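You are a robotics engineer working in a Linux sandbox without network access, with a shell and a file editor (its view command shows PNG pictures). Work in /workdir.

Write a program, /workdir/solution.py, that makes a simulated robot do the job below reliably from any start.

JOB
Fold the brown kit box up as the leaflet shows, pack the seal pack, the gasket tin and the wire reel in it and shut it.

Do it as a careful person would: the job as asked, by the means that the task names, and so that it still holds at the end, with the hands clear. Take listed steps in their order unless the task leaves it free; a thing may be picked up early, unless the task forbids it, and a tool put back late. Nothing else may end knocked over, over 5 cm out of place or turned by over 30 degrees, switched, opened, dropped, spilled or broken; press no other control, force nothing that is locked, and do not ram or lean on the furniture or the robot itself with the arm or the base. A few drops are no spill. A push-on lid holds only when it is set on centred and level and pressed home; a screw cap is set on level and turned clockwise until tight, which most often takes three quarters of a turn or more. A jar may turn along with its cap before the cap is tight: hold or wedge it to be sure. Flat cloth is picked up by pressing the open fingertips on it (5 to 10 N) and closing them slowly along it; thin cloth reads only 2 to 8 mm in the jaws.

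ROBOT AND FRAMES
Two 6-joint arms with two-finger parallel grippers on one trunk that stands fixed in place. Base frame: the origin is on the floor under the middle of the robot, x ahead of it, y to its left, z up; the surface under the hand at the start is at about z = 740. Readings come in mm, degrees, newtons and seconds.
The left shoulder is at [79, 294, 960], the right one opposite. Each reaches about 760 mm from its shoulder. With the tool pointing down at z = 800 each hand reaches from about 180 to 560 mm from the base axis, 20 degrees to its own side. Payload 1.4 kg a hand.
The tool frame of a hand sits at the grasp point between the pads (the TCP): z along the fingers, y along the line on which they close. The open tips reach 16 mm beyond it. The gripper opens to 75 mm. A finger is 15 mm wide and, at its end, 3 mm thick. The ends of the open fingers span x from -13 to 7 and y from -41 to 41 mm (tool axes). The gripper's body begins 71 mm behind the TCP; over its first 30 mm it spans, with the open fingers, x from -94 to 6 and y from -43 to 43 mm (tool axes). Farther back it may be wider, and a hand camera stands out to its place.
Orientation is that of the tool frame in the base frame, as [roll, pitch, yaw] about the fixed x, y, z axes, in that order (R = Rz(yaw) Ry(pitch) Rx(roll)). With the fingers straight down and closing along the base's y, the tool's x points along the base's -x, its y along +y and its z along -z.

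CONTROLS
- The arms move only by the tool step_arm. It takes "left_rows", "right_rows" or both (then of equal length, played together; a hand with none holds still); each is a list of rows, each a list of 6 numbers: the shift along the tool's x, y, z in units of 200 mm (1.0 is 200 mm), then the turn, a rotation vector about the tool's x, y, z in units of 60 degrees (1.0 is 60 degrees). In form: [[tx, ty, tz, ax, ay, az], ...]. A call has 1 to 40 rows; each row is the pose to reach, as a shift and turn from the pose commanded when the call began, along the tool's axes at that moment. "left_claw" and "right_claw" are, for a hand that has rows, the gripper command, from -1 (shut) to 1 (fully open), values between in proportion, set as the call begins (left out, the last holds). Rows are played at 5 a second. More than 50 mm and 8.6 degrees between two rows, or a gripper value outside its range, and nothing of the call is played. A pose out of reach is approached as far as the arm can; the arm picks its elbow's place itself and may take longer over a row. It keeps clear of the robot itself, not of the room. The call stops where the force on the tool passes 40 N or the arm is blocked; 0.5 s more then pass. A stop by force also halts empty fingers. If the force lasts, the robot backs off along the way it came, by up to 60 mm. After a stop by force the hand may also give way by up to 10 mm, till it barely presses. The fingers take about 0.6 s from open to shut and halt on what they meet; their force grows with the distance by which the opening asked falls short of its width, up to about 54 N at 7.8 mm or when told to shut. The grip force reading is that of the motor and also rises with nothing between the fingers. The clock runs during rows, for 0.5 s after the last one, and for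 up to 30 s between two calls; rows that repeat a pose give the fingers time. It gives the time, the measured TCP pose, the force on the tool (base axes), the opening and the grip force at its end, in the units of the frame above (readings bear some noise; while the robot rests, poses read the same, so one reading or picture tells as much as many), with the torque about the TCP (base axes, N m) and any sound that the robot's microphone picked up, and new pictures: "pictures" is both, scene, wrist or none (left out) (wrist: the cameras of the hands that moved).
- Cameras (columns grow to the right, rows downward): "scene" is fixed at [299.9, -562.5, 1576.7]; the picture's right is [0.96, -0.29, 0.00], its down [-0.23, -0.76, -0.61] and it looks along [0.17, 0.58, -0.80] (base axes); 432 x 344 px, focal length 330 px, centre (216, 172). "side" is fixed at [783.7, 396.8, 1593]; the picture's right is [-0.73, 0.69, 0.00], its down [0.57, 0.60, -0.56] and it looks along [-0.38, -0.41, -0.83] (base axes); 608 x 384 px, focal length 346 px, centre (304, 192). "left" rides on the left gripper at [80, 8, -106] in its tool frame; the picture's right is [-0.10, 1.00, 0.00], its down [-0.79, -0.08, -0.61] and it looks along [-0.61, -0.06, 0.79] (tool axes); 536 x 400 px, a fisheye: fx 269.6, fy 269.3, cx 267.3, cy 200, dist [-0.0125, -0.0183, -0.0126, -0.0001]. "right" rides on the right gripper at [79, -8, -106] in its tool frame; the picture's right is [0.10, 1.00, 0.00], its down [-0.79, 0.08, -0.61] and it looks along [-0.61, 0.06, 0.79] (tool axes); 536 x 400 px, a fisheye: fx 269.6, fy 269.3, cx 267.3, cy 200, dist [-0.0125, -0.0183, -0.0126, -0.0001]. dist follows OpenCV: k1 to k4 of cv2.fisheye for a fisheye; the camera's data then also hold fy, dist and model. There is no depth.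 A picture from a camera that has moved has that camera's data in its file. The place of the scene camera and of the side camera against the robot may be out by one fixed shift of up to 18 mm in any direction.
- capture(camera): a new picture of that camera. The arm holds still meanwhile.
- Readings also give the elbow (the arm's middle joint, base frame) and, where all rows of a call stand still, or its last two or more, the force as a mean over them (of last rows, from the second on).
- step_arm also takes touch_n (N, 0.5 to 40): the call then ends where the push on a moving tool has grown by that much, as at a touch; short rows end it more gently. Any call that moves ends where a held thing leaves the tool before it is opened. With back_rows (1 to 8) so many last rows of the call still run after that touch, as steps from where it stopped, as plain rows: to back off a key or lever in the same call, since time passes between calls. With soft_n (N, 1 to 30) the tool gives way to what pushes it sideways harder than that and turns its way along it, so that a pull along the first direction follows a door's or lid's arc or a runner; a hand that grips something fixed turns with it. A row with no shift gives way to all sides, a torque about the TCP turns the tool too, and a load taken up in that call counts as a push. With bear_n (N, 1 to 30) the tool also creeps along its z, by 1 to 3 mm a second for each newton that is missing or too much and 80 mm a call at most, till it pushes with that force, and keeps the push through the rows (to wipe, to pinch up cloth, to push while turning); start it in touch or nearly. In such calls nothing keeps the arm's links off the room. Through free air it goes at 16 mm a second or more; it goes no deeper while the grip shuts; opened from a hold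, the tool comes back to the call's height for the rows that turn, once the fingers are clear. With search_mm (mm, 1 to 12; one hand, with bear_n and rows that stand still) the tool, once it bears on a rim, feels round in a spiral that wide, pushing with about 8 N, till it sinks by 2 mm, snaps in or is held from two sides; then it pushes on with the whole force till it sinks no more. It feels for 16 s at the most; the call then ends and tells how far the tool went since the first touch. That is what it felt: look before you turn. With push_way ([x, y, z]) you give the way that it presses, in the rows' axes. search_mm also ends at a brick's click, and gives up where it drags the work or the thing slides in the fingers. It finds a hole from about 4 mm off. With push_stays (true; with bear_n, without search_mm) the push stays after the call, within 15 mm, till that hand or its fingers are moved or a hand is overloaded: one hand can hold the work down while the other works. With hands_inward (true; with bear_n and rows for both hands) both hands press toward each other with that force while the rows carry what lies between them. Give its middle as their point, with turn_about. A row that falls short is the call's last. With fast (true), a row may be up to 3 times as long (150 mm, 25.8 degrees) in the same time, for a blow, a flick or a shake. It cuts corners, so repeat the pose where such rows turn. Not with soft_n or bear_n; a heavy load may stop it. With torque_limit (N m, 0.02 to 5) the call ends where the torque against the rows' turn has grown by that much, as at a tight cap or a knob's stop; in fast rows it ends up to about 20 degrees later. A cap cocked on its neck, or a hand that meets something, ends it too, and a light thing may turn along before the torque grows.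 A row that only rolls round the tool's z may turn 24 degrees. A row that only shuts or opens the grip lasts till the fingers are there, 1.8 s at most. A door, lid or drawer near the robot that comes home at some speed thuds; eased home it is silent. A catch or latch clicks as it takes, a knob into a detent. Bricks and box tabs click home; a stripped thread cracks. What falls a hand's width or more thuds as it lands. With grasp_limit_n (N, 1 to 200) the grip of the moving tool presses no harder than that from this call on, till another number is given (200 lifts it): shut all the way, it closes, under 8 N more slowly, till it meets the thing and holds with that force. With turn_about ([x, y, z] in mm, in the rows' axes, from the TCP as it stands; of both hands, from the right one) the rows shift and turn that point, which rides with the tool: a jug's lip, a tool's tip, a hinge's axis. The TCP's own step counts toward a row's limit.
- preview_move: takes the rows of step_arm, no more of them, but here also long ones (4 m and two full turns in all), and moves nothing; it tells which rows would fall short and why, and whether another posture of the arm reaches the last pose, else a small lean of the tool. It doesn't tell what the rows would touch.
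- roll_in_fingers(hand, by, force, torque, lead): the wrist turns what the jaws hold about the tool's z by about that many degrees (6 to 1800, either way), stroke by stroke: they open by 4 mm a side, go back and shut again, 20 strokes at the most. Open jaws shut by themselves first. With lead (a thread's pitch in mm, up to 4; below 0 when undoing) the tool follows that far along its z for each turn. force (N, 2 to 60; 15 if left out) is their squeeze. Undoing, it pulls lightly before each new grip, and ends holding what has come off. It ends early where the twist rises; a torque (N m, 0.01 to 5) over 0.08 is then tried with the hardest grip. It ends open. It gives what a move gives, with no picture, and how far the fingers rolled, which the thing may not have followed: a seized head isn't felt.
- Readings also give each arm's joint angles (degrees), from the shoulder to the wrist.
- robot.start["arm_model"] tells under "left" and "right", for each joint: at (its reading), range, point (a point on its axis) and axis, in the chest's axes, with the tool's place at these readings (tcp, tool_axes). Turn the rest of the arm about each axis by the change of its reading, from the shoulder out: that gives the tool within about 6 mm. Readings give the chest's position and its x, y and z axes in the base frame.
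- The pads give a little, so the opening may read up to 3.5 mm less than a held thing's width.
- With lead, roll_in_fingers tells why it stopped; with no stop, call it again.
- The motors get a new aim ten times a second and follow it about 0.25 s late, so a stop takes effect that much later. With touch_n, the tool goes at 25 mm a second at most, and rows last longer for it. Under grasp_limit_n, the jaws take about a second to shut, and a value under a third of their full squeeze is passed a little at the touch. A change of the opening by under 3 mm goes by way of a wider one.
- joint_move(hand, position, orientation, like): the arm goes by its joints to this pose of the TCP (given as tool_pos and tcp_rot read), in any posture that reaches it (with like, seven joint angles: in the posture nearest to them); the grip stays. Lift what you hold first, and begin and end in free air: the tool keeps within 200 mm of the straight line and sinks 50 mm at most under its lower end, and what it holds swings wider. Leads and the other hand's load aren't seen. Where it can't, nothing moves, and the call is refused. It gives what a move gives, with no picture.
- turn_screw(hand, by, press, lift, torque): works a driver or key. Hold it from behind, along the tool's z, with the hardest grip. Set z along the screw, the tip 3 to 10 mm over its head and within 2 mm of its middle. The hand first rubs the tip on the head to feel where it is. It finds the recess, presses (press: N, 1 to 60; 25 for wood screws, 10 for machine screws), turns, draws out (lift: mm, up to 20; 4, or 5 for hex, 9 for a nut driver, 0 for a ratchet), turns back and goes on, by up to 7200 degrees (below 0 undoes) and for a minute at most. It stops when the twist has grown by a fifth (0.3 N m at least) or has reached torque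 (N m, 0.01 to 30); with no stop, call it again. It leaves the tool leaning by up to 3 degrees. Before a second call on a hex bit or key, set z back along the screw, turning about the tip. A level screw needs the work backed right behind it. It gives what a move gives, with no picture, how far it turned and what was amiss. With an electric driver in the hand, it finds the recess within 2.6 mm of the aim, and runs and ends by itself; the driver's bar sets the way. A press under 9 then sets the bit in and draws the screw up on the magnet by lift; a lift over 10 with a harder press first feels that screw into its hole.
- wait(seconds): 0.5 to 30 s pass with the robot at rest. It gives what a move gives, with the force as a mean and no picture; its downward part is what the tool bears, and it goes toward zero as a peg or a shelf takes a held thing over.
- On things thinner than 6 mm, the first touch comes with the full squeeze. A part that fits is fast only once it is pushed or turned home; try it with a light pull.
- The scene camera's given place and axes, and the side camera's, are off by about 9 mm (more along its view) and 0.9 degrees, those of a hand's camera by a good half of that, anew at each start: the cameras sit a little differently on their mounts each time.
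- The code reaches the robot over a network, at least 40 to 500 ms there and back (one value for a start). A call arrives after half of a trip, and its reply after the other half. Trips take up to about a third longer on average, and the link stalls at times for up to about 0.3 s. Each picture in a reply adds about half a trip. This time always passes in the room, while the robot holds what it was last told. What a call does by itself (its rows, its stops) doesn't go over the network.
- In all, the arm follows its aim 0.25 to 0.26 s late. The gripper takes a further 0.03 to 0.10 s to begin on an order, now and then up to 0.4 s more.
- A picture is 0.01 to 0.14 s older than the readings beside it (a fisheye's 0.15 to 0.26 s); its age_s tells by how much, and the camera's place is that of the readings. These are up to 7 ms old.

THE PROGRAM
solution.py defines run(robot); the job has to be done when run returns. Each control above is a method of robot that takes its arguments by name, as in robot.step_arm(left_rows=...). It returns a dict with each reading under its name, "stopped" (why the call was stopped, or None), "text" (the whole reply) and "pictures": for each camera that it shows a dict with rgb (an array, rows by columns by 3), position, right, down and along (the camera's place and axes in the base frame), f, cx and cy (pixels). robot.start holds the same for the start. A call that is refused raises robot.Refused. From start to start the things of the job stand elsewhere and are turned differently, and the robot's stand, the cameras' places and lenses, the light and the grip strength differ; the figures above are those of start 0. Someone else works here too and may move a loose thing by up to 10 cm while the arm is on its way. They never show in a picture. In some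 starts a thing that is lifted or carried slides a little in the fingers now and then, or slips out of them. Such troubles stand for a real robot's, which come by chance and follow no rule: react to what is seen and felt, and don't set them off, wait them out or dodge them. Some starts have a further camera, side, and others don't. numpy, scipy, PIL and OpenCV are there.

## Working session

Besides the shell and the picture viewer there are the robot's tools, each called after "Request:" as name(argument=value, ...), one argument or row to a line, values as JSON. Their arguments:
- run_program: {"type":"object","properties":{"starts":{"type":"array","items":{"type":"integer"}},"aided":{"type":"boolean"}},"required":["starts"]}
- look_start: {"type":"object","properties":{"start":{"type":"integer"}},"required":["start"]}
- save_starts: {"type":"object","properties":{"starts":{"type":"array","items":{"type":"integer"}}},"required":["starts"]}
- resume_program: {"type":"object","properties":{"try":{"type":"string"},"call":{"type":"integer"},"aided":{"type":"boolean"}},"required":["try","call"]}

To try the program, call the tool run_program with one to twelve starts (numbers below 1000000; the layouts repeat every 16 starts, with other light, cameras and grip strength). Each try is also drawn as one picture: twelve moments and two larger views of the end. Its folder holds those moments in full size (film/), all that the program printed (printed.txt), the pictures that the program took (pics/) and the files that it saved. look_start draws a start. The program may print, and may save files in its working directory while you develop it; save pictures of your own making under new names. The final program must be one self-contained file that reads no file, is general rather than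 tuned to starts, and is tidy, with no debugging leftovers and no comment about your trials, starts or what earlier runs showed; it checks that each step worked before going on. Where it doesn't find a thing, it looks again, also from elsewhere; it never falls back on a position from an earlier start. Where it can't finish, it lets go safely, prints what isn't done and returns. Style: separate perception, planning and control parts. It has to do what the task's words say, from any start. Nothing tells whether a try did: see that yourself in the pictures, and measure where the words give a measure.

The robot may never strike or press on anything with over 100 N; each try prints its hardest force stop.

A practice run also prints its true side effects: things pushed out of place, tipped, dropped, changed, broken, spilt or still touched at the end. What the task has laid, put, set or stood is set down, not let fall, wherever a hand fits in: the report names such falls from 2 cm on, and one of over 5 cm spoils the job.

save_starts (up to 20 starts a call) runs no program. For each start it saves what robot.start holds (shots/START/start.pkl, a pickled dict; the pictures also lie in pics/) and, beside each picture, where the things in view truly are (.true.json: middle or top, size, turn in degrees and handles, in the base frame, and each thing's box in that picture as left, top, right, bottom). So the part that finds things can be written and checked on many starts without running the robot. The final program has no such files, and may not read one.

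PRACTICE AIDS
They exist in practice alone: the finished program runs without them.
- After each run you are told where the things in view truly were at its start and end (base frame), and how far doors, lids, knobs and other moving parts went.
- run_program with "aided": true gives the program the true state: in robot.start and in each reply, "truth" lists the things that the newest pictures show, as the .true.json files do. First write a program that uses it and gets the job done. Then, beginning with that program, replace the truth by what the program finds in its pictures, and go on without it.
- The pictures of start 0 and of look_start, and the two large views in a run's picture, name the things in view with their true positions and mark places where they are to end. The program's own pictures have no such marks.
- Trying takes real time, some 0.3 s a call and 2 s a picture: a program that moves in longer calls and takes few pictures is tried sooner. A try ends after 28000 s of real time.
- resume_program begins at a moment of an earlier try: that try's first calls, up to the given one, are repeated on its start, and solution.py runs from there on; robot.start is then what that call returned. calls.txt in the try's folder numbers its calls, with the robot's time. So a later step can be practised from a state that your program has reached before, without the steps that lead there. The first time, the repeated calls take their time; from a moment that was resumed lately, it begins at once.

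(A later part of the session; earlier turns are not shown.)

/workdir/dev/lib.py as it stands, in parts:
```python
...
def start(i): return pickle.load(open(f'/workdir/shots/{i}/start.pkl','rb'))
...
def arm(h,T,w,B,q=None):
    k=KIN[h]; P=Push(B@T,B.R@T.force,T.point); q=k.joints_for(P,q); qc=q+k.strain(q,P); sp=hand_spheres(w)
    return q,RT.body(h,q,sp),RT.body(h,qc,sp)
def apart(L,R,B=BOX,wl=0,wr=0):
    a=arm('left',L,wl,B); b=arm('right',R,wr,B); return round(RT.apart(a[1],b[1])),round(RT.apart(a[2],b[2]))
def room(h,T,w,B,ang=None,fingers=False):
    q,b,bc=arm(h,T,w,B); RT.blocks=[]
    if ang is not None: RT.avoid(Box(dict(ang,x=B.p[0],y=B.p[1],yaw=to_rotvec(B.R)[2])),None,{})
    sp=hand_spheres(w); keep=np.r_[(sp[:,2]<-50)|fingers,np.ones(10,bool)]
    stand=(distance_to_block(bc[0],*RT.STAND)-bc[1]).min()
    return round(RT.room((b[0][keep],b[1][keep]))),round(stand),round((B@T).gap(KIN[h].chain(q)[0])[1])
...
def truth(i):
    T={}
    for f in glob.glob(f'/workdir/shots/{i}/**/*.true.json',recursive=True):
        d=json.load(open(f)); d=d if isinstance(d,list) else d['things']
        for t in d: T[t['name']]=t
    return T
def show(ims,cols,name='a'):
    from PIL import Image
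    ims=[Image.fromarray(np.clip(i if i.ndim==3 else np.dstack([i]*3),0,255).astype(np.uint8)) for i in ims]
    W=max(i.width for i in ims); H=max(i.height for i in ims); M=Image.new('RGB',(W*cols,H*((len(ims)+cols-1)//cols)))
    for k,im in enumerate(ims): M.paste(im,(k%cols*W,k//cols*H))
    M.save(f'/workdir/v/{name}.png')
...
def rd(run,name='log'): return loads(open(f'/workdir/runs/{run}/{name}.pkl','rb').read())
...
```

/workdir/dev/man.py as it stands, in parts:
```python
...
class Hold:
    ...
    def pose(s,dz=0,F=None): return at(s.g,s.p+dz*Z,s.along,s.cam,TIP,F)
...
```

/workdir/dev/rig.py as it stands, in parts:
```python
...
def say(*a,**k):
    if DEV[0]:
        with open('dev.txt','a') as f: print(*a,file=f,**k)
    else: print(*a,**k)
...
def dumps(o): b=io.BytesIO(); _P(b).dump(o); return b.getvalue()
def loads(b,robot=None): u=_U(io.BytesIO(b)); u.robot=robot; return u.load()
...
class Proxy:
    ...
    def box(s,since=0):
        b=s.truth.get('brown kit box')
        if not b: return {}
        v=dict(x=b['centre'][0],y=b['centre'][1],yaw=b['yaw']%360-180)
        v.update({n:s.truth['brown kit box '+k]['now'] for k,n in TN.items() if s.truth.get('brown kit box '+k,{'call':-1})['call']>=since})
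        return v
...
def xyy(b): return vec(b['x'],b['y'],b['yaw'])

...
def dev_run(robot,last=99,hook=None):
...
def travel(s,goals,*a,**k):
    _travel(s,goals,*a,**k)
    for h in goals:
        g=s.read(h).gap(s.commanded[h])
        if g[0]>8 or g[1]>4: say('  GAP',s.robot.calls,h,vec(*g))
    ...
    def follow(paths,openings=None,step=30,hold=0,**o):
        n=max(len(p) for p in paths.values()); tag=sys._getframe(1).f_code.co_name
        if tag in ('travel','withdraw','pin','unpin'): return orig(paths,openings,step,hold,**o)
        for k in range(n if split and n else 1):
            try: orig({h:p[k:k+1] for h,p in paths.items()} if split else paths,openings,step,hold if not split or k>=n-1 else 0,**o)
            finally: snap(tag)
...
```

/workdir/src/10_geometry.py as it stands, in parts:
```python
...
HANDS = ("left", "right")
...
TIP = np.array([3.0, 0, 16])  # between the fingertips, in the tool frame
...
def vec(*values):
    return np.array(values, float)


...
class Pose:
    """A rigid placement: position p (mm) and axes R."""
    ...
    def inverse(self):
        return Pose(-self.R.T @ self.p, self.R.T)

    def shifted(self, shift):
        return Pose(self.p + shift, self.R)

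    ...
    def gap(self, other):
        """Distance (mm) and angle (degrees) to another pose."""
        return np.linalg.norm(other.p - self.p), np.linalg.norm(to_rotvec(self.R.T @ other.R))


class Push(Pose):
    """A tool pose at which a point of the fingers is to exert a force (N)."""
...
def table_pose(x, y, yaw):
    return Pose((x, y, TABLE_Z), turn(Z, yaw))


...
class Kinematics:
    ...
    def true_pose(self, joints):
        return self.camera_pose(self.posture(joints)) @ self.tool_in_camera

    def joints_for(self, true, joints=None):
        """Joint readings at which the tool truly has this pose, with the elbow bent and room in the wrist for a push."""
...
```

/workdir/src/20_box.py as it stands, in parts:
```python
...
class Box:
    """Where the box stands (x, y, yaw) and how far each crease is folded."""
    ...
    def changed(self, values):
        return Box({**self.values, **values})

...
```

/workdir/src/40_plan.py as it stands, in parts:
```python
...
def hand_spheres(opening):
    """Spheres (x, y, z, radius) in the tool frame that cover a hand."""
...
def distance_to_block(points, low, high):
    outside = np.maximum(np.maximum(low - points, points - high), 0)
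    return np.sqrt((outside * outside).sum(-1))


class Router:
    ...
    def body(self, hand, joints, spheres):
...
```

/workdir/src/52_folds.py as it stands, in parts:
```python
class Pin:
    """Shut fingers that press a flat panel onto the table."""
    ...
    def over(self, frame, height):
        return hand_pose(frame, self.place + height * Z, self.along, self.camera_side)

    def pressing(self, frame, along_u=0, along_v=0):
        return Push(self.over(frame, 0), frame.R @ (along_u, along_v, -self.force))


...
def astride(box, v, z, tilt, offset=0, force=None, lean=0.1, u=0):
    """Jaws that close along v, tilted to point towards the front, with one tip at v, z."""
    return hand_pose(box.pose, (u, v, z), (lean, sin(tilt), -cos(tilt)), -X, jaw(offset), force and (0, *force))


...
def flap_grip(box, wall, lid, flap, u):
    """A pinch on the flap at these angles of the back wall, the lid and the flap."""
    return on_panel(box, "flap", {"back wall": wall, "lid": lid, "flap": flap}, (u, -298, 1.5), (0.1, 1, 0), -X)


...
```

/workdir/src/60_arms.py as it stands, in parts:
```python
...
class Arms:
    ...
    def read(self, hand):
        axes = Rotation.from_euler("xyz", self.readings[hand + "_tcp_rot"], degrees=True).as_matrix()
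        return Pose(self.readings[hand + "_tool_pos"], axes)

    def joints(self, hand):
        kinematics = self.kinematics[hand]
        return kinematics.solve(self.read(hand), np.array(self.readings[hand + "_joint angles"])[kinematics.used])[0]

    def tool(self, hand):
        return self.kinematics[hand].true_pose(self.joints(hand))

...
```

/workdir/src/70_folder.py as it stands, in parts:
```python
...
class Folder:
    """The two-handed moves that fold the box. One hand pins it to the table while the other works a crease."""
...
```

View /workdir/v/a.png

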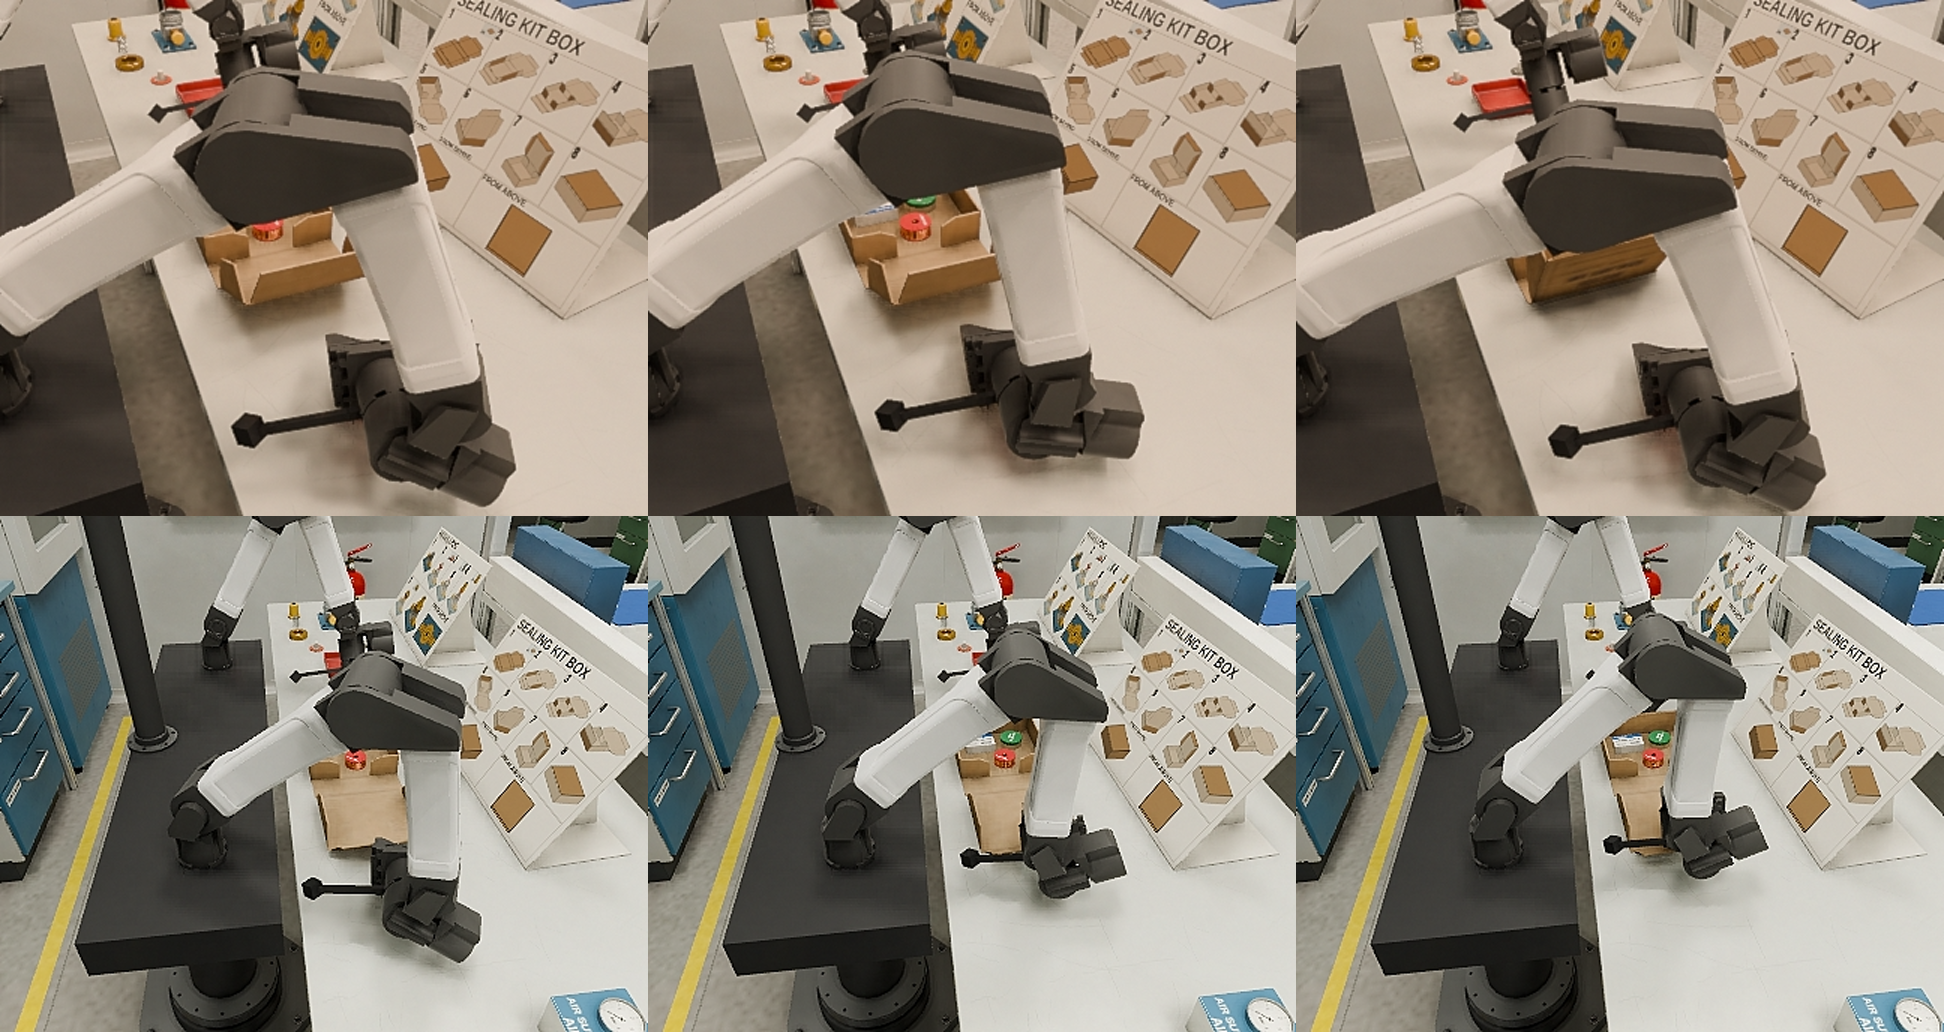

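```bash
cd /workdir && cat > /tmp/a.py <<'E'
exec(open('dev/lib.py').read())
for s in (6,15,1,7,8,9,10):
    job,k,calls,tr=loads(open(f'runs/061_start{s}/state_12.pkl','rb').read())
    A=job.arms; box=job.scene.box; R=A.router; K=A.kinematics['right']
    print('start',s,xyy(box),box['back wall'],box['lid'],box['flap'],'foot',job.scene.table.foot)
    for T in (astride(box,-300,45,76,lean=.3),astride(box,-280,27,76,lean=.3),astride(box,-255,26,76,lean=.25),astride(box,-205,24,76,lean=.15)):
        q=K.joints_for(T); c,r=R.body('right',q,hand_spheres(0))
        g=c[:,2]-r-740; i=g.argmin(); 
        lf=R.blocks[-1]; d=distance_to_block(lf[0](c),lf[1],lf[2])-r
        print('  ',q.round(),'floor',len(c)-i,round(g[i]),g[-10:-7].round(),'leaflet',round(d.min()),'room',round(R.room((c,r),0)))
    if s==15:
        now={h:A.joints(h) for h in HANDS}
        print(A.tool('right').p,A.tool('left').p)
        backstop = Pin("left", 0, 87, (0.08, -0.55, -1), force=14, floor=0)
        goals={"left": backstop.over(box.pose, 25).shifted(box.pose.R @ (12 * Y)),"right": astride(box, -300, 45, 76, lean=0.3)}
        plan=R.plan(now,{h:A.kinematics[h].joints_for(p) for h,p in goals.items()},{h:hand_spheres(0) for h in HANDS})
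        for q in plan['right']: print('     ',box.pose.inverse()(K.true_pose(q)(TIP)).round(),round(R.room(R.body('right',q,hand_spheres(0)))))
E
python3 /tmp/a.py; cat src/10_geometry.py | sed -n 60,211p
```

```text
start 6 [380.5  45.    0.8] 5.4312594717150375 24.9479407099504 53.68071985772166 foot (np.float64(619.7), np.float64(-0.16999999999999998))
   [-25.  58. 101.  50.  16. -34.] floor 9 22 [ 33.  22. 112.] leaflet 225 room 49
   [-21.  58. 107.  33.  15. -22.] floor 63 5 [ 23.  16. 100.] leaflet 218 room 52
   [-17.  57. 109.  25.  15. -14.] floor 63 4 [ 28.  23. 102.] leaflet 207 room 40
   [ -8.  56. 112.   9.  15.   1.] floor 63 3 [ 36.  37. 101.] leaflet 182 room 16
start 15 [318.7  73.9   1.5] 4.441266552258446 24.164635221708213 53.39820236579222 foot (np.float64(538.5), np.float64(-0.08999999999999991))
   [-23.  51. 120.  36.  14. -29.] floor 63 23 [ 35.  24. 107.] leaflet 171 room 3
   [-19.  52. 125.  16.  13. -15.] floor 63 5 [27. 22. 95.] leaflet 162 room 20
   [-14.  51. 129.   2.  12.  -3.] floor 63 4 [35. 34. 96.] leaflet 153 room 21
   [ -3.  52. 132. -22.  14.  19.] floor 63 3 [48. 55. 91.] leaflet 143 room 13
[ 305.5 -179.   957.5] [345.2  98.8 894.1]
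      [ -18. -250.  201.] 84
      [ -16. -251.  185.] 68
      [ -14. -252.  170.] 52
      [ -12. -254.  155.] 38
      [ -11. -256.  141.] 24
      [ -10. -258.  129.] 11
      [  -9. -260.  117.] 1
      [  -8. -263.  105.] -3
      [  -7. -266.   95.] -3
      [  -6. -270.   86.] -1
      [  -5. -274.   77.] 5
      [  -4. -278.   69.] 11
      [  -3. -282.   62.] 12
      [  -2. -288.   56.] 6
      [  -1. -293.   50.] -1
      [   0. -300.   45.] 3
start 1 [391.7  72.2  12.2] 2.889960840552208 30.80144127829192 53.117984276864256 foot (np.float64(693.7), np.float64(-0.009999999999999842))
   [-12.  72.  66.  70.  15. -33.] floor 9 23 [ 34.  23. 110.] leaflet 129 room 56
   [-10.  71.  73.  57.  14. -25.] floor 63 5 [21. 13. 96.] leaflet 125 room 58
   [ -7.  70.  75.  53.  14. -21.] floor 63 4 [23. 16. 96.] leaflet 121 room 45
   [  1.  69.  77.  46.  13. -14.] floor 63 3 [25. 20. 95.] leaflet 113 room 19
start 7 [433.6  30.9   0.8] 8.029876632089515 19.947546667736585 53.63087302374968 foot (np.float64(626.2), np.float64(-0.05999999999999989))
   [-21.  63.  86.  52.  15. -23.] floor 63 23 [ 40.  32. 116.] leaflet 140 room 45
   [-18.  63.  92.  37.  14. -14.] floor 63 5 [ 29.  24. 101.] leaflet 132 room 48
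   [-14.  62.  93.  31.  14.  -9.] floor 63 4 [ 31.  28. 101.] leaflet 123 room 37
   [-7. 62. 94. 23. 14.  1.] floor 63 3 [35. 35. 99.] leaflet 105 room 12
start 8 [434.8   9.    3.7] 3.3840026857857013 31.783226048299465 53.16414955845575 foot (np.float64(646.0), np.float64(-0.0799999999999999))
   [-22.  71.  68.  70.  15. -36.] floor 9 22 [ 34.  22. 112.] leaflet 149 room 60
   [-20.  70.  74.  57.  14. -28.] floor 63 5 [21. 12. 97.] leaflet 139 room 62
   [-16.  69.  76.  53.  14. -25.] floor 63 4 [22. 14. 97.] leaflet 128 room 48
   [ -9.  69.  78.  46.  13. -17.] floor 63 3 [24. 18. 96.] leaflet 108 room 21
start 9 [430.2  19.6  -4.4] 4.512258198616637 25.68027636417673 53.268271637549354 foot (np.float64(647.6), np.float64(0.08000000000000024))
   [-25.  57. 101.  39.  14. -25.] floor 63 23 [ 43.  37. 121.] leaflet 151 room 48
   [-22.  57. 106.  22.  14. -13.] floor 63 5 [ 33.  31. 105.] leaflet 141 room 51
   [-18.  56. 108.  15.  14.  -7.] floor 63 4 [ 37.  37. 104.] leaflet 131 room 39
   [-10.  56. 109.   3.  14.   6.] floor 63 3 [ 43.  48. 100.] leaflet 120 room 15
start 10 [433.3  49.3  -0.7] 7.189882942174591 21.350976260750596 52.99873310496179 foot (np.float64(731.4), np.float64(-0.05999999999999989))
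   [-20.  59.  96.  37.  15. -16.] floor 63 23 [ 47.  42. 123.] leaflet 251 room 46
   [-17.  59. 102.  19.  15.  -4.] floor 63 5 [ 38.  38. 106.] leaflet 246 room 48
   [-13.  59. 103.  13.  15.   2.] floor 63 4 [ 41.  43. 105.] leaflet 236 room 37
   [ -5.  60. 102.   4.  16.  12.] floor 63 3 [ 45.  50. 101.] leaflet 217 room 13

    def __init__(self, p=(0, 0, 0), R=None):
        self.p = np.array(p, float)
        self.R = np.eye(3) if R is None else R

    def __matmul__(self, other):
        return Pose(self.p + self.R @ other.p, self.R @ other.R)

    def __call__(self, points):
        return np.asarray(points, float) @ self.R.T + self.p

    def inverse(self):
        return Pose(-self.R.T @ self.p, self.R.T)

    def shifted(self, shift):
        return Pose(self.p + shift, self.R)

    def towards(self, other, share):
        return Pose(self.p + (other.p - self.p) * share,
                    self.R @ from_rotvec(to_rotvec(self.R.T @ other.R) * share))

    def gap(self, other):
        """Distance (mm) and angle (degrees) to another pose."""
        return np.linalg.norm(other.p - self.p), np.linalg.norm(to_rotvec(self.R.T @ other.R))


class Push(Pose):
    """A tool pose at which a point of the fingers is to exert a force (N)."""

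    def __init__(self, pose, force, point=TIP):
        super().__init__(pose.p, pose.R)
        self.force = np.array(force, float)
        self.point = point


def small_pose(six):
    return Pose(six[:3], from_rotvec(six[3:6]))


def table_pose(x, y, yaw):
    return Pose((x, y, TABLE_Z), turn(Z, yaw))


def tool_axes(along, camera_side):
    """Tool axes with the fingers along one direction and the camera towards another."""
    z = unit(along)
    x = unit(np.asarray(camera_side, float) - z * np.dot(camera_side, z))
    return np.column_stack([x, np.cross(z, x), z])


class Kinematics:
    """One arm as its motors see it, and a calibrated map to where the tool truly is."""

    # prior spread of: joint zeros, sag per N m, foot of the arm, camera mount
    SPREAD = np.array([2.5] * 6 + [0.05, 0.08, 0.08, 0.6, 0.6, 0.2] + [6] * 3 + [0.6] * 3 + [5] * 3 + [0.5] * 3)

    STIFFNESS = vec(80, 80, 80, 10, 10, 10)  # N m per radian

    def __init__(self, start, hand):
        model = start["arm_model"][hand]
        used = [i for i, axis in enumerate(model["axis"]) if np.linalg.norm(axis) > 0.5]
        chest = Pose(start["chest position"], np.array(start["chest axes"]).T)
        self.used = used
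        self.home = np.array(model["at"])[used]
        self.limits = np.array(model["range"])[used]
        self.points = chest(np.array(model["point"])[used])
        self.axes = [unit(chest.R @ model["axis"][i]) for i in used]
        axes = Rotation.from_matrix(chest.R @ np.array(model["tool_axes"]).T).as_matrix()
        self.tool = Pose(chest(model["tcp"]), axes)
        self.errors = np.zeros(len(self.SPREAD))
        self.mount = Pose()
        self.tool_in_camera = Pose()

    def chain(self, joints):
        """Tool pose, and a point and the direction of each joint's axis."""
        R, t, points, axes = np.eye(3), np.zeros(3), [], []
        for point, axis, angle in zip(self.points, self.axes, joints - self.home):
            p, a = R @ point + t, R @ axis
            step = turn(a, angle)
            R, t = step @ R, step @ (t - p) + p
            points.append(p)
            axes.append(a)
        return Pose(t, R) @ self.tool, np.array(points), np.array(axes)

    def solve(self, pose, joints=None, spare=0):
        """Joint angles for a pose, and by how much they miss it. At a limit the tool leans about its fingertips."""
        joints = np.array(self.home if joints is None else joints, float)
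        low, high = self.limits[:, 0] + spare, self.limits[:, 1] - spare
        weights = np.ones(6)
        for _ in range(40):
            tool, points, axes = self.chain(joints)
            tip = tool(TIP)
            miss = np.r_[pose(TIP) - tip, 3.5 * to_rotvec(pose.R @ tool.R.T)]
            jacobian = np.vstack([np.cross(axes, tip - points).T, 200 * axes.T]) * weights[:, None]
            for _ in range(4):
                step = np.degrees(np.linalg.solve(jacobian.T @ jacobian + 30 * np.eye(6), jacobian.T @ (miss * weights)))
                held = ((joints >= high) & (step > 0)) | ((joints <= low) & (step < 0))
                if not held.any():
                    break
                jacobian[:, np.flatnonzero(held)[-1]] = 0
                jacobian[3:] *= 0.1 / weights[3]
                weights[3:] = 0.1
            joints = np.clip(joints + step * min(1, 20 / (np.abs(step).max() + 1e-9)), low, high)
            if np.abs(step).max() < 0.02:
                break
        return joints, np.linalg.norm(miss)

    def posture(self, joints):
        """Joint angles together with the rough gravity torque on each joint."""
        tool, points, axes = self.chain(joints)
        masses = [(tool((-44, 0, -110)), 10, 6), (points[3], 12, 3), (points[2], 16, 2)]
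        torques = np.zeros(6)
        for centre, weight, carried_by in masses:
            arms = centre - points[:carried_by]
            torques[:carried_by] += weight * (arms[:, 0] * axes[:carried_by, 1] - arms[:, 1] * axes[:carried_by, 0]) / 1000
        return joints, torques

    def camera_pose(self, posture, errors=None):
        errors = self.errors if errors is None else errors
        joints, torques = posture
        tool = self.chain(joints + errors[:6] + errors[6:12] * torques)[0]
        centre = Pose((400, 0, 800))
        foot = centre @ small_pose(errors[12:18]) @ centre.inverse()
        return foot @ tool @ Pose(errors[18:21]) @ self.mount @ Pose(R=from_rotvec(errors[21:24]))

    def true_pose(self, joints):
        return self.camera_pose(self.posture(joints)) @ self.tool_in_camera

    def joints_for(self, true, joints=None):
        """Joint readings at which the tool truly has this pose, with the elbow bent and room in the wrist for a push."""
        spare = vec(2, 2, 26, 2, 2, 2)
        joints = self.solve(true, joints, spare)[0]
        for _ in range(3):
            spare[3] = 2 + max(0, self.strain(joints, true)[3])
            joints = self.solve(self.chain(joints)[0] @ self.true_pose(joints).inverse() @ true, joints, spare)[0]
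        return joints

    def strain(self, joints, push):
        """How far the soft joints give way (degrees) during a push."""
        tool, points, axes = self.chain(joints)
        return np.degrees(np.cross(axes, (tool(push.point) - points) / 1000) @ push.force / self.STIFFNESS)

    def force_for(self, joints, shift):
        """The force that it takes to move the tips by this much against the soft joints."""
        tool, points, axes = self.chain(joints)
        levers = np.cross(axes, tool(TIP) - points)
        return np.linalg.solve(levers.T @ (levers / self.STIFFNESS[:, None]), shift) * 1000

    def pushing(self, joints, push):
        """The command under which the tool stays at these joints during a push."""
        return self.chain(np.clip(joints + self.strain(joints, push), *(self.limits + (0.5, -0.5)).T))[0]
```

```bash
cd /workdir && cat > /tmp/a.py <<'E'
exec(open('dev/lib.py').read())
from PIL import Image
T6=rd('061_start6','trace')
up=lambda i,f=1.5: cv2.resize(i,None,fx=f,fy=f,interpolation=cv2.INTER_CUBIC)
f=[np.array(Image.open(p).convert('RGB')) for p in sorted(glob.glob('runs/061_start6/film/*'))]
print(f[0].shape)
show([up(start(6)['pictures']['scene']['rgb']),up(T6[17][200:344,120:300],3.6),up(f[9],648/f[9].shape[1])],3)
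for n,t in truth(6).items():
    if not n.startswith('brown kit box '): print(n,t.get('centre'),t.get('size'))
E
python3 /tmp/a.py; cat runs/061_start6/printed.txt | tail
```

```text
(400, 640, 3)
brown kit box [422.0, -48.0, 741.0] [173.0, 163.0, 3.0]
seal pack [295.0, 268.0, 750.0] [62.0, 40.0, 20.0]
gasket tin [499.0, 295.0, 749.0] [48.0, 48.0, 19.0]
wire reel [388.0, -380.0, 749.0] [44.0, 44.0, 19.0]
reached 12
```

View /workdir/v/a.png

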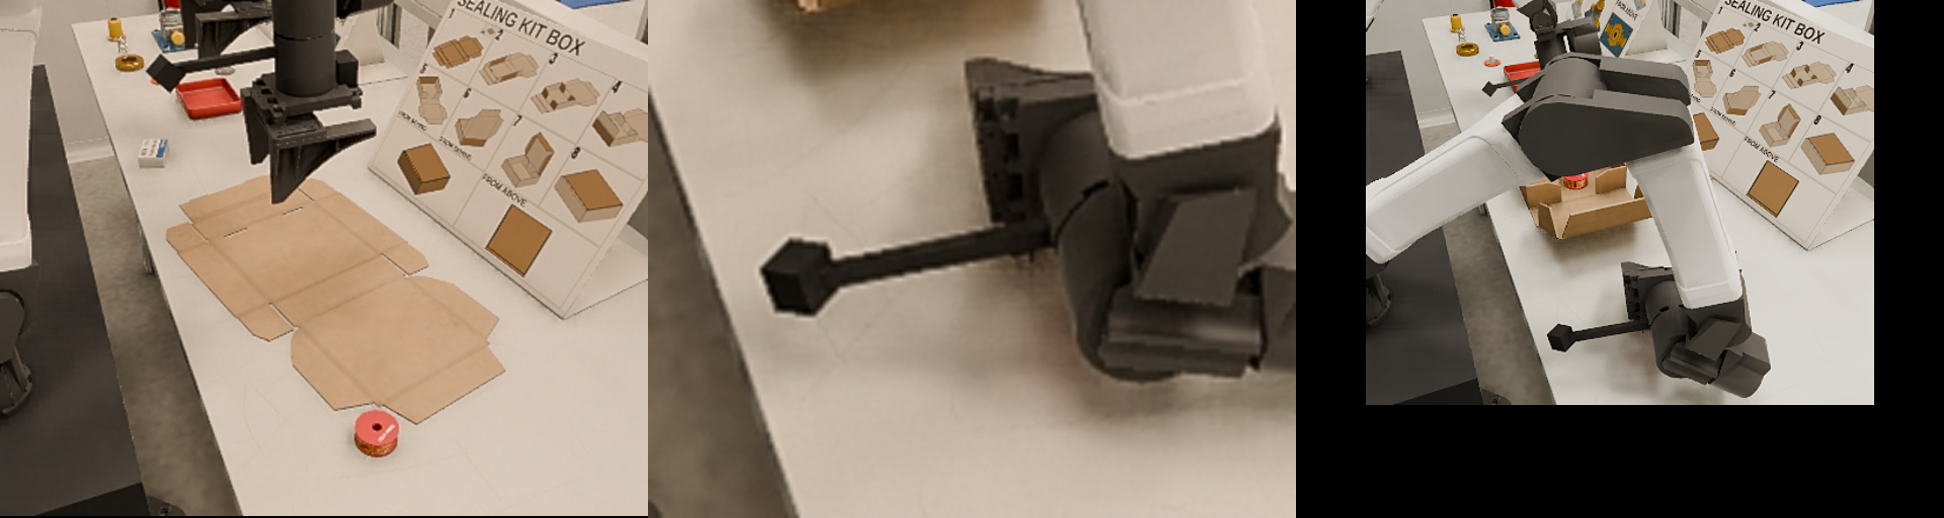

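```bash
cd /workdir && cat > /tmp/a.py <<'E'
exec(open('dev/lib.py').read())
from PIL import Image
L=rd('061_start4')
E=[e for e in L if e['call']>=369]
print([(e['call'],e['truth']['gasket tin']['centre'],e['truth']['gasket tin']['call']) for e in E][:8]); print(E[-1]['truth']['gasket tin'])
f=[np.array(Image.open(p).convert('RGB')) for p in sorted(glob.glob('runs/061_start4/film/*'))]
show([e['shot'].picture['rgb'] for e in E[1:6]]+[f[-1][:, 50:590]],3)
E
python3 /tmp/a.py; grep -n "GAP\|#\|MISHAP" runs/061_start6/dev.txt | cut -c1-150 | head -20; grep -l "left the tool" runs/0[45]*/dev.txt runs/06*/dev.txt | head -30; grep -h "left the tool" runs/0[456]*/dev.txt | grep MISHAP | cut -c1-230 | tail -20
```

```text
[(369, [493.0, 332.0, 749.0], 369), (371, [493.0, 332.0, 749.0], 371), (383, [380.0, 359.0, 749.0], 383), (385, [380.0, 359.0, 749.0], 385), (386, [380.0, 359.0, 749.0], 386), (388, [380.0, 359.0, 749.0], 388), (389, [380.0, 359.0, 749.0], 389), (391, [380.0, 359.0, 749.0], 391)]
{'name': 'gasket tin', 'centre': [380.0, 359.0, 749.0], 'size': [48.0, 48.0, 19.0], 'yaw': 31.0, 'tilt': 180, 'foot_top_z': [740.0, 759.0], 'call': 416}
42:  # 324 ['heard: click, click']
64:  # 467 ['stopped in row 4 (right hand): the force on the tool passed its limit at 40 N (the readings are from after the']
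65:  MISHAP ('stopped in row 4 (right hand): the force on the tool passed its limit at 40 N (the readings are from after the stop); the commanded pose
69:  GAP 479 right [11.8  2.1]
72:  # 491 ['the right forearm leant on something, up to 28 N', 'stopped in row 4 (right hand): the arm was blocked; the commanded pose is now the mea
73:  MISHAP ('stopped in row 4 (right hand): the arm was blocked; the commanded pose is now the measured one',) ['play:1499', 'follow:1427', 'follow:2
77:  GAP 503 right [11.3  1.9]
79:  GAP 506 right [12.1  4. ]
80:  # 508 ['the right forearm leant on something, up to 32 N']
81:  # 509 ['the right forearm leant on something, up to 5 N']
runs/056_start1/dev.txt
runs/056_start12/dev.txt
runs/061_start1/dev.txt
runs/061_start15/dev.txt
runs/061_start4/dev.txt
runs/061_start8/dev.txt
  MISHAP ('stopped in row 2 (right hand): the held thing left the tool; the commanded pose is now the measured one',) ['play:1372', 'follow:1313', 'set_wing:1707', 'fold_wings:1932']
  MISHAP ('stopped in row 2 (right hand): the held thing left the tool; the commanded pose is now the measured one',) ['play:1372', 'follow:1313', 'set_wing:1707', 'fold_wings:1932']
  MISHAP ('stopped in row 20 (right hand): the held thing left the tool; the commanded pose is now the measured one',) ['play:1499', 'follow:1427', 'fold_wing:1845', 'attempt:2014']
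  MISHAP ('stopped in row 13 (right hand): the held thing left the tool; the commanded pose is now the measured one',) ['play:1499', 'follow:1427', 'fold_wing:1845', 'attempt:2014']
  MISHAP ('stopped in row 1 (left hand): the held thing left the tool; the commanded pose is now the measured one',) ['play:1499', 'travel:1450', 'travel:2238', 'move:1950']
  MISHAP ('stopped in row 1 (left hand): the held thing left the tool; the commanded pose is now the measured one',) ['play:1499', 'travel:1450', 'travel:2238', 'move:1950']
  MISHAP ('stopped in row 12 (right hand): the held thing left the tool; the commanded pose is now the measured one',) ['play:1499', 'follow:1427', 'fold_wing:1845', 'attempt:2014']
  MISHAP ('stopped in row 5 (right hand): the held thing left the tool; the commanded pose is now the measured one',) ['play:1499', 'follow:1427', 'move:1948', 'handle:2038']
  MISHAP ('stopped in row 1 (right hand): the held thing left the tool; the commanded pose is now the measured one',) ['play:1499', 'travel:1450', 'travel:2238', 'move:1950']
```

View /workdir/v/a.png

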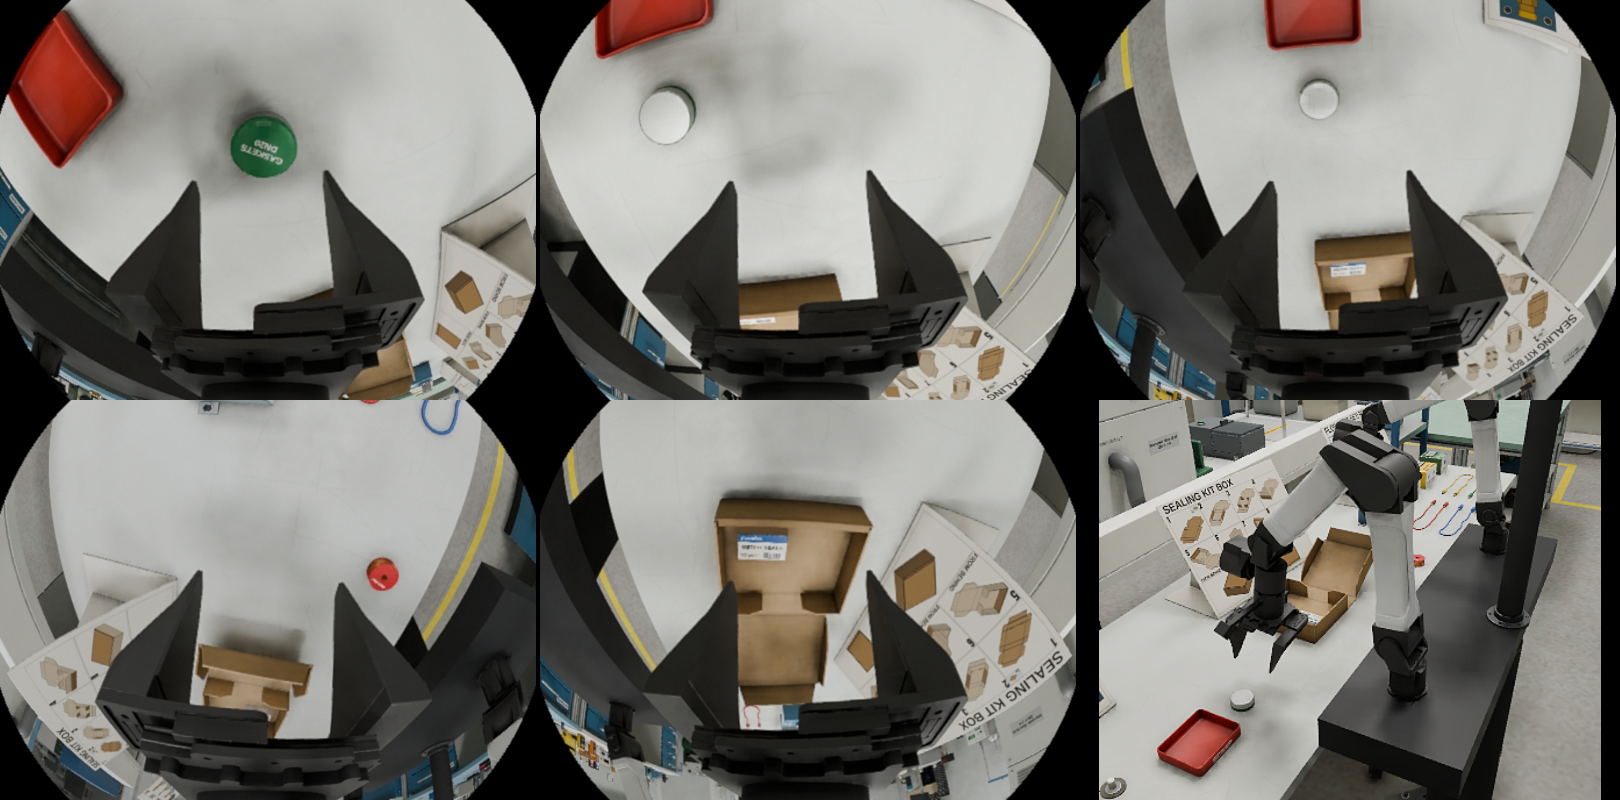

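```bash
cd /workdir && grep -n "def hand_pose" -A8 src/*.py; cat src/20_box.py | sed -n 1,132p | head -100; cat > /tmp/a.py <<'E'
exec(open('dev/lib.py').read())
for B in (table_pose(430,20,0),table_pose(480,20,0),table_pose(330,70,0),table_pose(392,72,12)):
    box=Box(dict(x=0,y=0,yaw=0)); box.pose=Pose()
    print(B.p)
    for st in ((8,14,115),(29,20,85),(29,20,100),(29,20,115),(20,14,115),(60,14,50),(75,14,50),(90,14,50),(90,14,35),(90,25,50)):
        o=[]
        for u in (-44,-20,10):
            T=Push(flap_grip(box,*st,u),(0,0,0)); pin=Folder.INSIDE_PIN.pressing(Pose())
            q,_,_=arm('right',T,0,B)
            o.append((room('right',T,0,B)[1:],apart(pin,T,B)))
        print('  ',st,o,q.round())
E
python3 /tmp/a.py
```

```text
src/50_views.py:5:def hand_pose(frame, place, along, camera_side, point=TIP, force=None):
src/50_views.py-6-    """The tool pose that puts a point of the fingers at a place; all is given in a frame."""
src/50_views.py-7-    R = tool_axes(along, camera_side)
src/50_views.py-8-    pose = frame @ Pose(np.asarray(place, float) - R @ point, R)
src/50_views.py-9-    return pose if force is None else Push(pose, frame.R @ force, point)
src/50_views.py-10-
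src/50_views.py-11-
src/50_views.py-12-def view(frame, u, v, z, lean_u, lean_v, swing):
src/50_views.py-13-    """A pose for looking; the camera is swung anticlockwise from the robot's side of the hand."""
# ---------------------------------------------------------------- the box

# Box frame: origin on the table under the middle of the base; u away from the robot, v from the lid to the front wall.
CARD = 3.0
NEAR, FAR = -1, 1
FRONT, BACK = 1, -1


class Panel:
    """A stiff piece of the blank: its outline when flat (anticlockwise), and the crease that joins it to its parent."""

    def __init__(self, parent, outline, crease=(0, 0), outward=(0, 1)):
        self.parent = parent
        self.outline = np.array([(u, v, CARD / 2) for u, v in outline])
        self.crease = vec(*crease, CARD / 2)
        self.axis = np.cross(vec(*outward, 0), Z)
        self.rim, self.rim_normals = rim_points(self.outline, 5)
        hull = self.outline[cv2.convexHull(self.outline[:, :2].astype(np.float32), returnPoints=False)[:, 0]]
        self.normals = np.array([unit(np.cross(b - a, Z)) for a, b in zip(hull, np.roll(hull, -1, 0))])
        self.extents = (self.normals * hull).sum(1)

    def fold(self, angle):
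        R = turn(self.axis, angle)
        return Pose(self.crease - R @ self.crease, R)

    def covers(self, points):
        return (points @ self.normals.T < self.extents).all(-1)


def rim_points(outline, spacing):
    """Points along the sides of a level polygon, and the outward direction at each."""
    points, normals = [], []
    for a, b in zip(outline, np.roll(outline, -1, 0)):
        count = round(np.linalg.norm(b - a) / spacing)
        points += [a + (b - a) * (k + 0.5) / count for k in range(count)]
        normals += [unit(np.cross(b - a, Z))] * count
    return np.array(points), np.array(normals)


def mirrored(half):
    return half + [(-u, v) for u, v in reversed(half)]


def side(s):
    return "near side" if s == NEAR else "far side"


def ear(s, t):
    return ("near " if s == NEAR else "far ") + ("front ear" if t == FRONT else "back ear")


def wing(s):
    return "near wing" if s == NEAR else "far wing"


def make_panels():
    panels = {
        "base": Panel(None, mirrored([(86.5, -81.5), (86.5, 81.5)])),
        "front wall": Panel("base", mirrored([(86.5, 81.5), (86.5, 130.4)]), (0, 81.5), (0, 1)),
        "wall top": Panel("front wall", mirrored([(84.5, 130.4), (84.5, 137.4)]), (0, 130.4), (0, 1)),
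        "inner wall": Panel("wall top", mirrored([(83.5, 137.4), (80.5, 184.5), (65, 184.5), (64, 187.3), (30, 187.3),
                                                  (29, 184.5)]), (0, 137.4), (0, 1)),
        "back wall": Panel("base", mirrored([(86.5, -130.5), (86.5, -81.5)]), (0, -81.5), (0, -1)),
        "lid": Panel("back wall", mirrored([(82, -283.5), (82, -130.5)]), (0, -130.5), (0, -1)),
        "flap": Panel("lid", mirrored([(64, -323.5), (77, -283.5)]), (0, -283.5), (0, -1)),
    }
    for s in (NEAR, FAR):
        def on_side(points):
            return [(s * u, v) for u, v in points][::s]
        panels[side(s)] = Panel("base", on_side([(86.5, -78.2), (135.5, -78.2), (135.5, 78.2), (86.5, 78.2)]),
                                (s * 86.5, 0), (s, 0))
        panels[ear(s, FRONT)] = Panel(side(s), on_side([(89, 78.2), (133.5, 78.2), (133.5, 117.5), (123, 137.3),
                                                        (89, 137.3)]), (0, 78.2), (0, 1))
        panels[ear(s, BACK)] = Panel(side(s), on_side([(89, -135.5), (123, -135.5), (133.3, -114), (133.3, -78.2),
                                                       (89, -78.2)]), (0, -78.2), (0, -1))
        panels[wing(s)] = Panel("lid", on_side([(82, -275.8), (121.7, -260.7), (121.7, -183.5), (112.5, -164.7),
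                                                (103.5, -151.9), (94.7, -143.6), (82, -137.2)]), (s * 82, 0), (s, 0))
    return panels


PANELS = make_panels()


def panel_pose(name, angles):
    """Takes points of the flat blank to where they are in the box frame at these crease angles."""
    panel = PANELS[name]
    if panel.parent is None:
        return Pose()
    return panel_pose(panel.parent, angles) @ panel.fold(angles.get(name, 0))


class Box:
    """Where the box stands (x, y, yaw) and how far each crease is folded."""

    NAMES = ["x", "y", "yaw"] + [name for name in PANELS if name != "base"]

    def __init__(self, values):
        self.values = {name: float(values.get(name, 0)) for name in self.NAMES}
        self.pose = table_pose(self["x"], self["y"], self["yaw"])
        self.panels = {"base": self.pose}
[430.  20. 740.]
   (8, 14, 115) [((71, 0), (104, 120)), ((95, 0), (106, 118)), ((125, 0), (108, 121))] [ 26.  57.  68.  73. 134.  31.]
   (29, 20, 85) [((104, 0), (87, 100)), ((120, 2), (88, 108)), ((141, 4), (90, 121))] [ 30.  52.  57.  86. 131.  32.]
   (29, 20, 100) [((77, 10), (60, 65)), ((95, 10), (61, 68)), ((118, 12), (52, 76))] [ 34.  54.  60.  86. 142.  35.]
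   (29, 20, 115) [((55, 19), (53, 49)), ((74, 19), (50, 45)), ((100, 20), (35, 47))] [ 38.  56.  63.  86. 151.  37.]
   (20, 14, 115) [((70, 2), (66, 85)), ((91, 4), (69, 81)), ((118, 5), (66, 81))] [ 31.  60.  60.  86. 142.  38.]
   (60, 14, 50) [((143, 10), (90, 116)), ((152, 11), (95, 126)), ((165, 13), (103, 137))] [ 36.  46.  49.  86. 122.  31.]
   (75, 14, 50) [((120, 27), (30, 48)), ((127, 27), (33, 53)), ((139, 28), (40, 65))] [ 46.  50.  43.  86. 134.  32.]
   (90, 14, 50) [((89, 42), (-44, -31)), ((95, 42), (-45, -29)), ((108, 42), (-40, -16))] [ 54.  59.  34.  86. 146.  29.]
   (90, 14, 35) [((112, 33), (2, 18)), ((117, 33), (6, 26)), ((128, 35), (17, 39))] [ 50.  56.  33.  86. 133.  33.]
   (90, 25, 50) [((64, 50), (-28, -40)), ((71, 50), (-30, -50)), ((82, 50), (-36, -48))] [ 59.  68.  28.  86. 158.  24.]
[480.  20. 740.]
   (8, 14, 115) [((121, 0), (107, 128)), ((145, 0), (109, 126)), ((148, 0), (112, 128))] [ 23.  70.  41.  84. 135.  27.]
   (29, 20, 85) [((138, 4), (92, 110)), ((155, 6), (97, 117)), ((176, 8), (104, 128))] [ 28.  59.  42.  86. 132.  25.]
   (29, 20, 100) [((115, 11), (60, 69)), ((134, 13), (60, 71)), ((158, 14), (62, 78))] [ 32.  62.  44.  86. 144.  28.]
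   (29, 20, 115) [((96, 20), (54, 47)), ((117, 20), (49, 43)), ((143, 21), (38, 44))] [ 35.  65.  48.  86. 155.  29.]
   (20, 14, 115) [((114, 5), (74, 91)), ((135, 7), (77, 93)), ((152, 9), (72, 94))] [ 28.  67.  44.  86. 144.  30.]
   (60, 14, 50) [((163, 13), (98, 133)), ((175, 15), (102, 140)), ((189, 18), (109, 141))] [ 33.  54.  34.  86. 123.  25.]
   (75, 14, 50) [((137, 28), (38, 64)), ((148, 29), (40, 70)), ((159, 31), (38, 71))] [ 43.  60.  28.  86. 140.  28.]
   (90, 14, 50) [((106, 42), (-42, -17)), ((113, 43), (-47, -23)), ((119, 56), (-46, -59))] [ 54.  69.  28.  86. 170.  53.]
   (90, 14, 35) [((126, 35), (13, 39)), ((129, 36), (8, 36)), ((129, 52), (-28, 2))] [ 51.  63.  28.  86. 155.  61.]
   (90, 25, 50) [((84, 50), (-34, -54)), ((82, 55), (-34, -34)), ((109, 51), (-29, -50))] [ 56.  72.  28.  67. 167.   3.]
[330.  70. 740.]
   (8, 14, 115) [((-16, 0), (91, 111)), ((-4, 0), (93, 106)), ((25, 0), (95, 105))] [ 38.  47.  88.  74. 129.  46.]
   (29, 20, 85) [((66, 3), (81, 87)), ((67, 4), (85, 92)), ((74, 5), (84, 103))] [ 43.  41.  77.  86. 125.  47.]
   (29, 20, 100) [((49, 15), (65, 67)), ((48, 15), (62, 66)), ((50, 15), (62, 70))] [ 47.  42.  79.  86. 133.  49.]
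   (29, 20, 115) [((34, 27), (62, 60)), ((31, 26), (54, 53)), ((30, 26), (50, 50))] [ 51.  45.  81.  86. 141.  49.]
   (20, 14, 115) [((6, 6), (65, 87)), ((7, 6), (67, 78)), ((23, 7), (67, 73))] [ 44.  49.  80.  86. 134.  52.]
   (60, 14, 50) [((93, 13), (82, 88)), ((115, 13), (89, 97)), ((128, 14), (100, 110))] [ 48.  35.  66.  86. 117.  45.]
   (75, 14, 50) [((97, 32), (30, 32)), ((117, 32), (30, 35)), ((113, 32), (36, 42))] [ 57.  40.  58.  86. 126.  46.]
   (90, 14, 50) [((92, 49), (-25, -22)), ((91, 49), (-34, -34)), ((85, 48), (-40, -36))] [ 65.  49.  47.  86. 136.  43.]
   (90, 14, 35) [((95, 38), (-5, -1)), ((112, 38), (-1, 1)), ((106, 38), (6, 11))] [ 60.  46.  47.  86. 125.  47.]
   (90, 25, 50) [((70, 60), (-10, -11)), ((64, 59), (-20, -25)), ((57, 58), (-33, -35))] [ 70.  57.  41.  86. 145.  36.]
[392.  72. 740.]
   (8, 14, 115) [((72, 0), (108, 116)), ((95, 0), (104, 115)), ((124, 0), (105, 118))] [ 33.  60.  61.  73. 136.  25.]
   (29, 20, 85) [((98, 0), (84, 106)), ((114, 1), (83, 112)), ((134, 4), (87, 119))] [ 38.  56.  49.  86. 132.  26.]
   (29, 20, 100) [((70, 8), (58, 68)), ((87, 9), (48, 70)), ((110, 10), (42, 70))] [ 42.  58.  52.  86. 144.  30.]
   (29, 20, 115) [((47, 16), (46, 53)), ((66, 17), (38, 46)), ((91, 17), (22, 34))] [ 45.  61.  56.  86. 155.  33.]
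   (20, 14, 115) [((65, 1), (67, 74)), ((86, 2), (63, 72)), ((112, 4), (60, 74))] [ 38.  64.  52.  86. 145.  32.]
   (60, 14, 50) [((135, 9), (94, 107)), ((142, 11), (99, 116)), ((152, 13), (108, 129))] [ 43.  49.  43.  86. 123.  26.]
   (75, 14, 50) [((110, 24), (19, 27)), ((113, 25), (22, 32)), ((121, 27), (29, 42))] [ 53.  54.  38.  86. 136.  27.]
   (90, 14, 50) [((79, 39), (-36, -42)), ((78, 39), (-55, -49)), ((84, 40), (-55, -51))] [ 62.  63.  29.  86. 149.  24.]
   (90, 14, 35) [((101, 31), (-15, -12)), ((101, 32), (-13, -6)), ((104, 33), (-6, 6))] [ 58.  59.  28.  86. 136.  29.]
   (90, 25, 50) [((53, 47), (-9, -8)), ((51, 46), (-18, -20)), ((31, 49), (-30, -32))] [ 68.  72.  28.  86. 171.  30.]
```

```bash
cd /workdir && grep "^==" runs/061_start6/dev.txt | head -5; cat dev/mk.py; cat > dev/e.py <<'E'
def run(robot):
    def hook(job):
        A=job.arms; r=A.robot; box=job.scene.box.changed(dict(x=380.5,y=45,yaw=0.8)); B=box.pose.inverse(); pics=[]
        A.travel({'right':astride(box,-300,60,76,lean=.3),'left':None},{'right':0,'left':0})
        for v,lean in ((-280,.3),(-255,.25),(-205,.15)):
            for z in (50,40,32,26,20,14):
                try: A.follow({'right':[astride(box,v,z,76,lean=lean)]},step=6,hold=2)
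                except Mishap: break
                F=A.readings['right_contact_force']
                say(v,z,B(A.tool('right')(TIP)),np.array(F),A.joints('right'),vec(*A.read('right').gap(A.commanded['right'])))
                if F[2]>9: break
            for c in ('scene','side'):
                if c in robot.start['pictures']: pics.append(r.capture(camera=c)['pictures'][c]['rgb'])
            A.follow({'right':[astride(box,v,55,76,lean=lean)]},step=10)
        say('fast'); A.follow({'right':[astride(box,-300,45,76,lean=.3)]},step=10,hold=2)
        try: A.follow({'right': [astride(box, -280, 27, 76, lean=0.3), astride(box, -205, 24, 76, lean=0.15)]})
        except Mishap: pass
        say(B(A.tool('right')(TIP)))
        open('trace.pkl','wb').write(dumps(pics))
    dev_run(robot,last=-1,hook=hook)
E
python3 dev/mk.py dev/e.py runs/061_start6/state_3.pkl
```

```text
== 0 find the blank and the items call 0 real 0
== 1 make room call 15 real 113
== 2 lay the blank ready call 28 real 147
== 3 crease the sides call 68 real 268
== 4 raise the sides call 131 real 503
import sys,glob,base64,zlib
# mk.py [exp.py [state.pkl...]]   (no argument: the final program)
s=''.join(open(f).read() for f in sorted(glob.glob('/workdir/src/*.py')))
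if len(sys.argv)>1:
    s+=open('/workdir/dev/rig.py').read()
    if len(sys.argv)>2: s+='\nSTATE=zlib.decompress(base64.b64decode(%r))\n'%base64.b64encode(zlib.compress(open(sys.argv[2],'rb').read()))
    s+=open(sys.argv[1]).read()
compile(s,'s','exec'); open('/workdir/solution.py','w').write(s)
```

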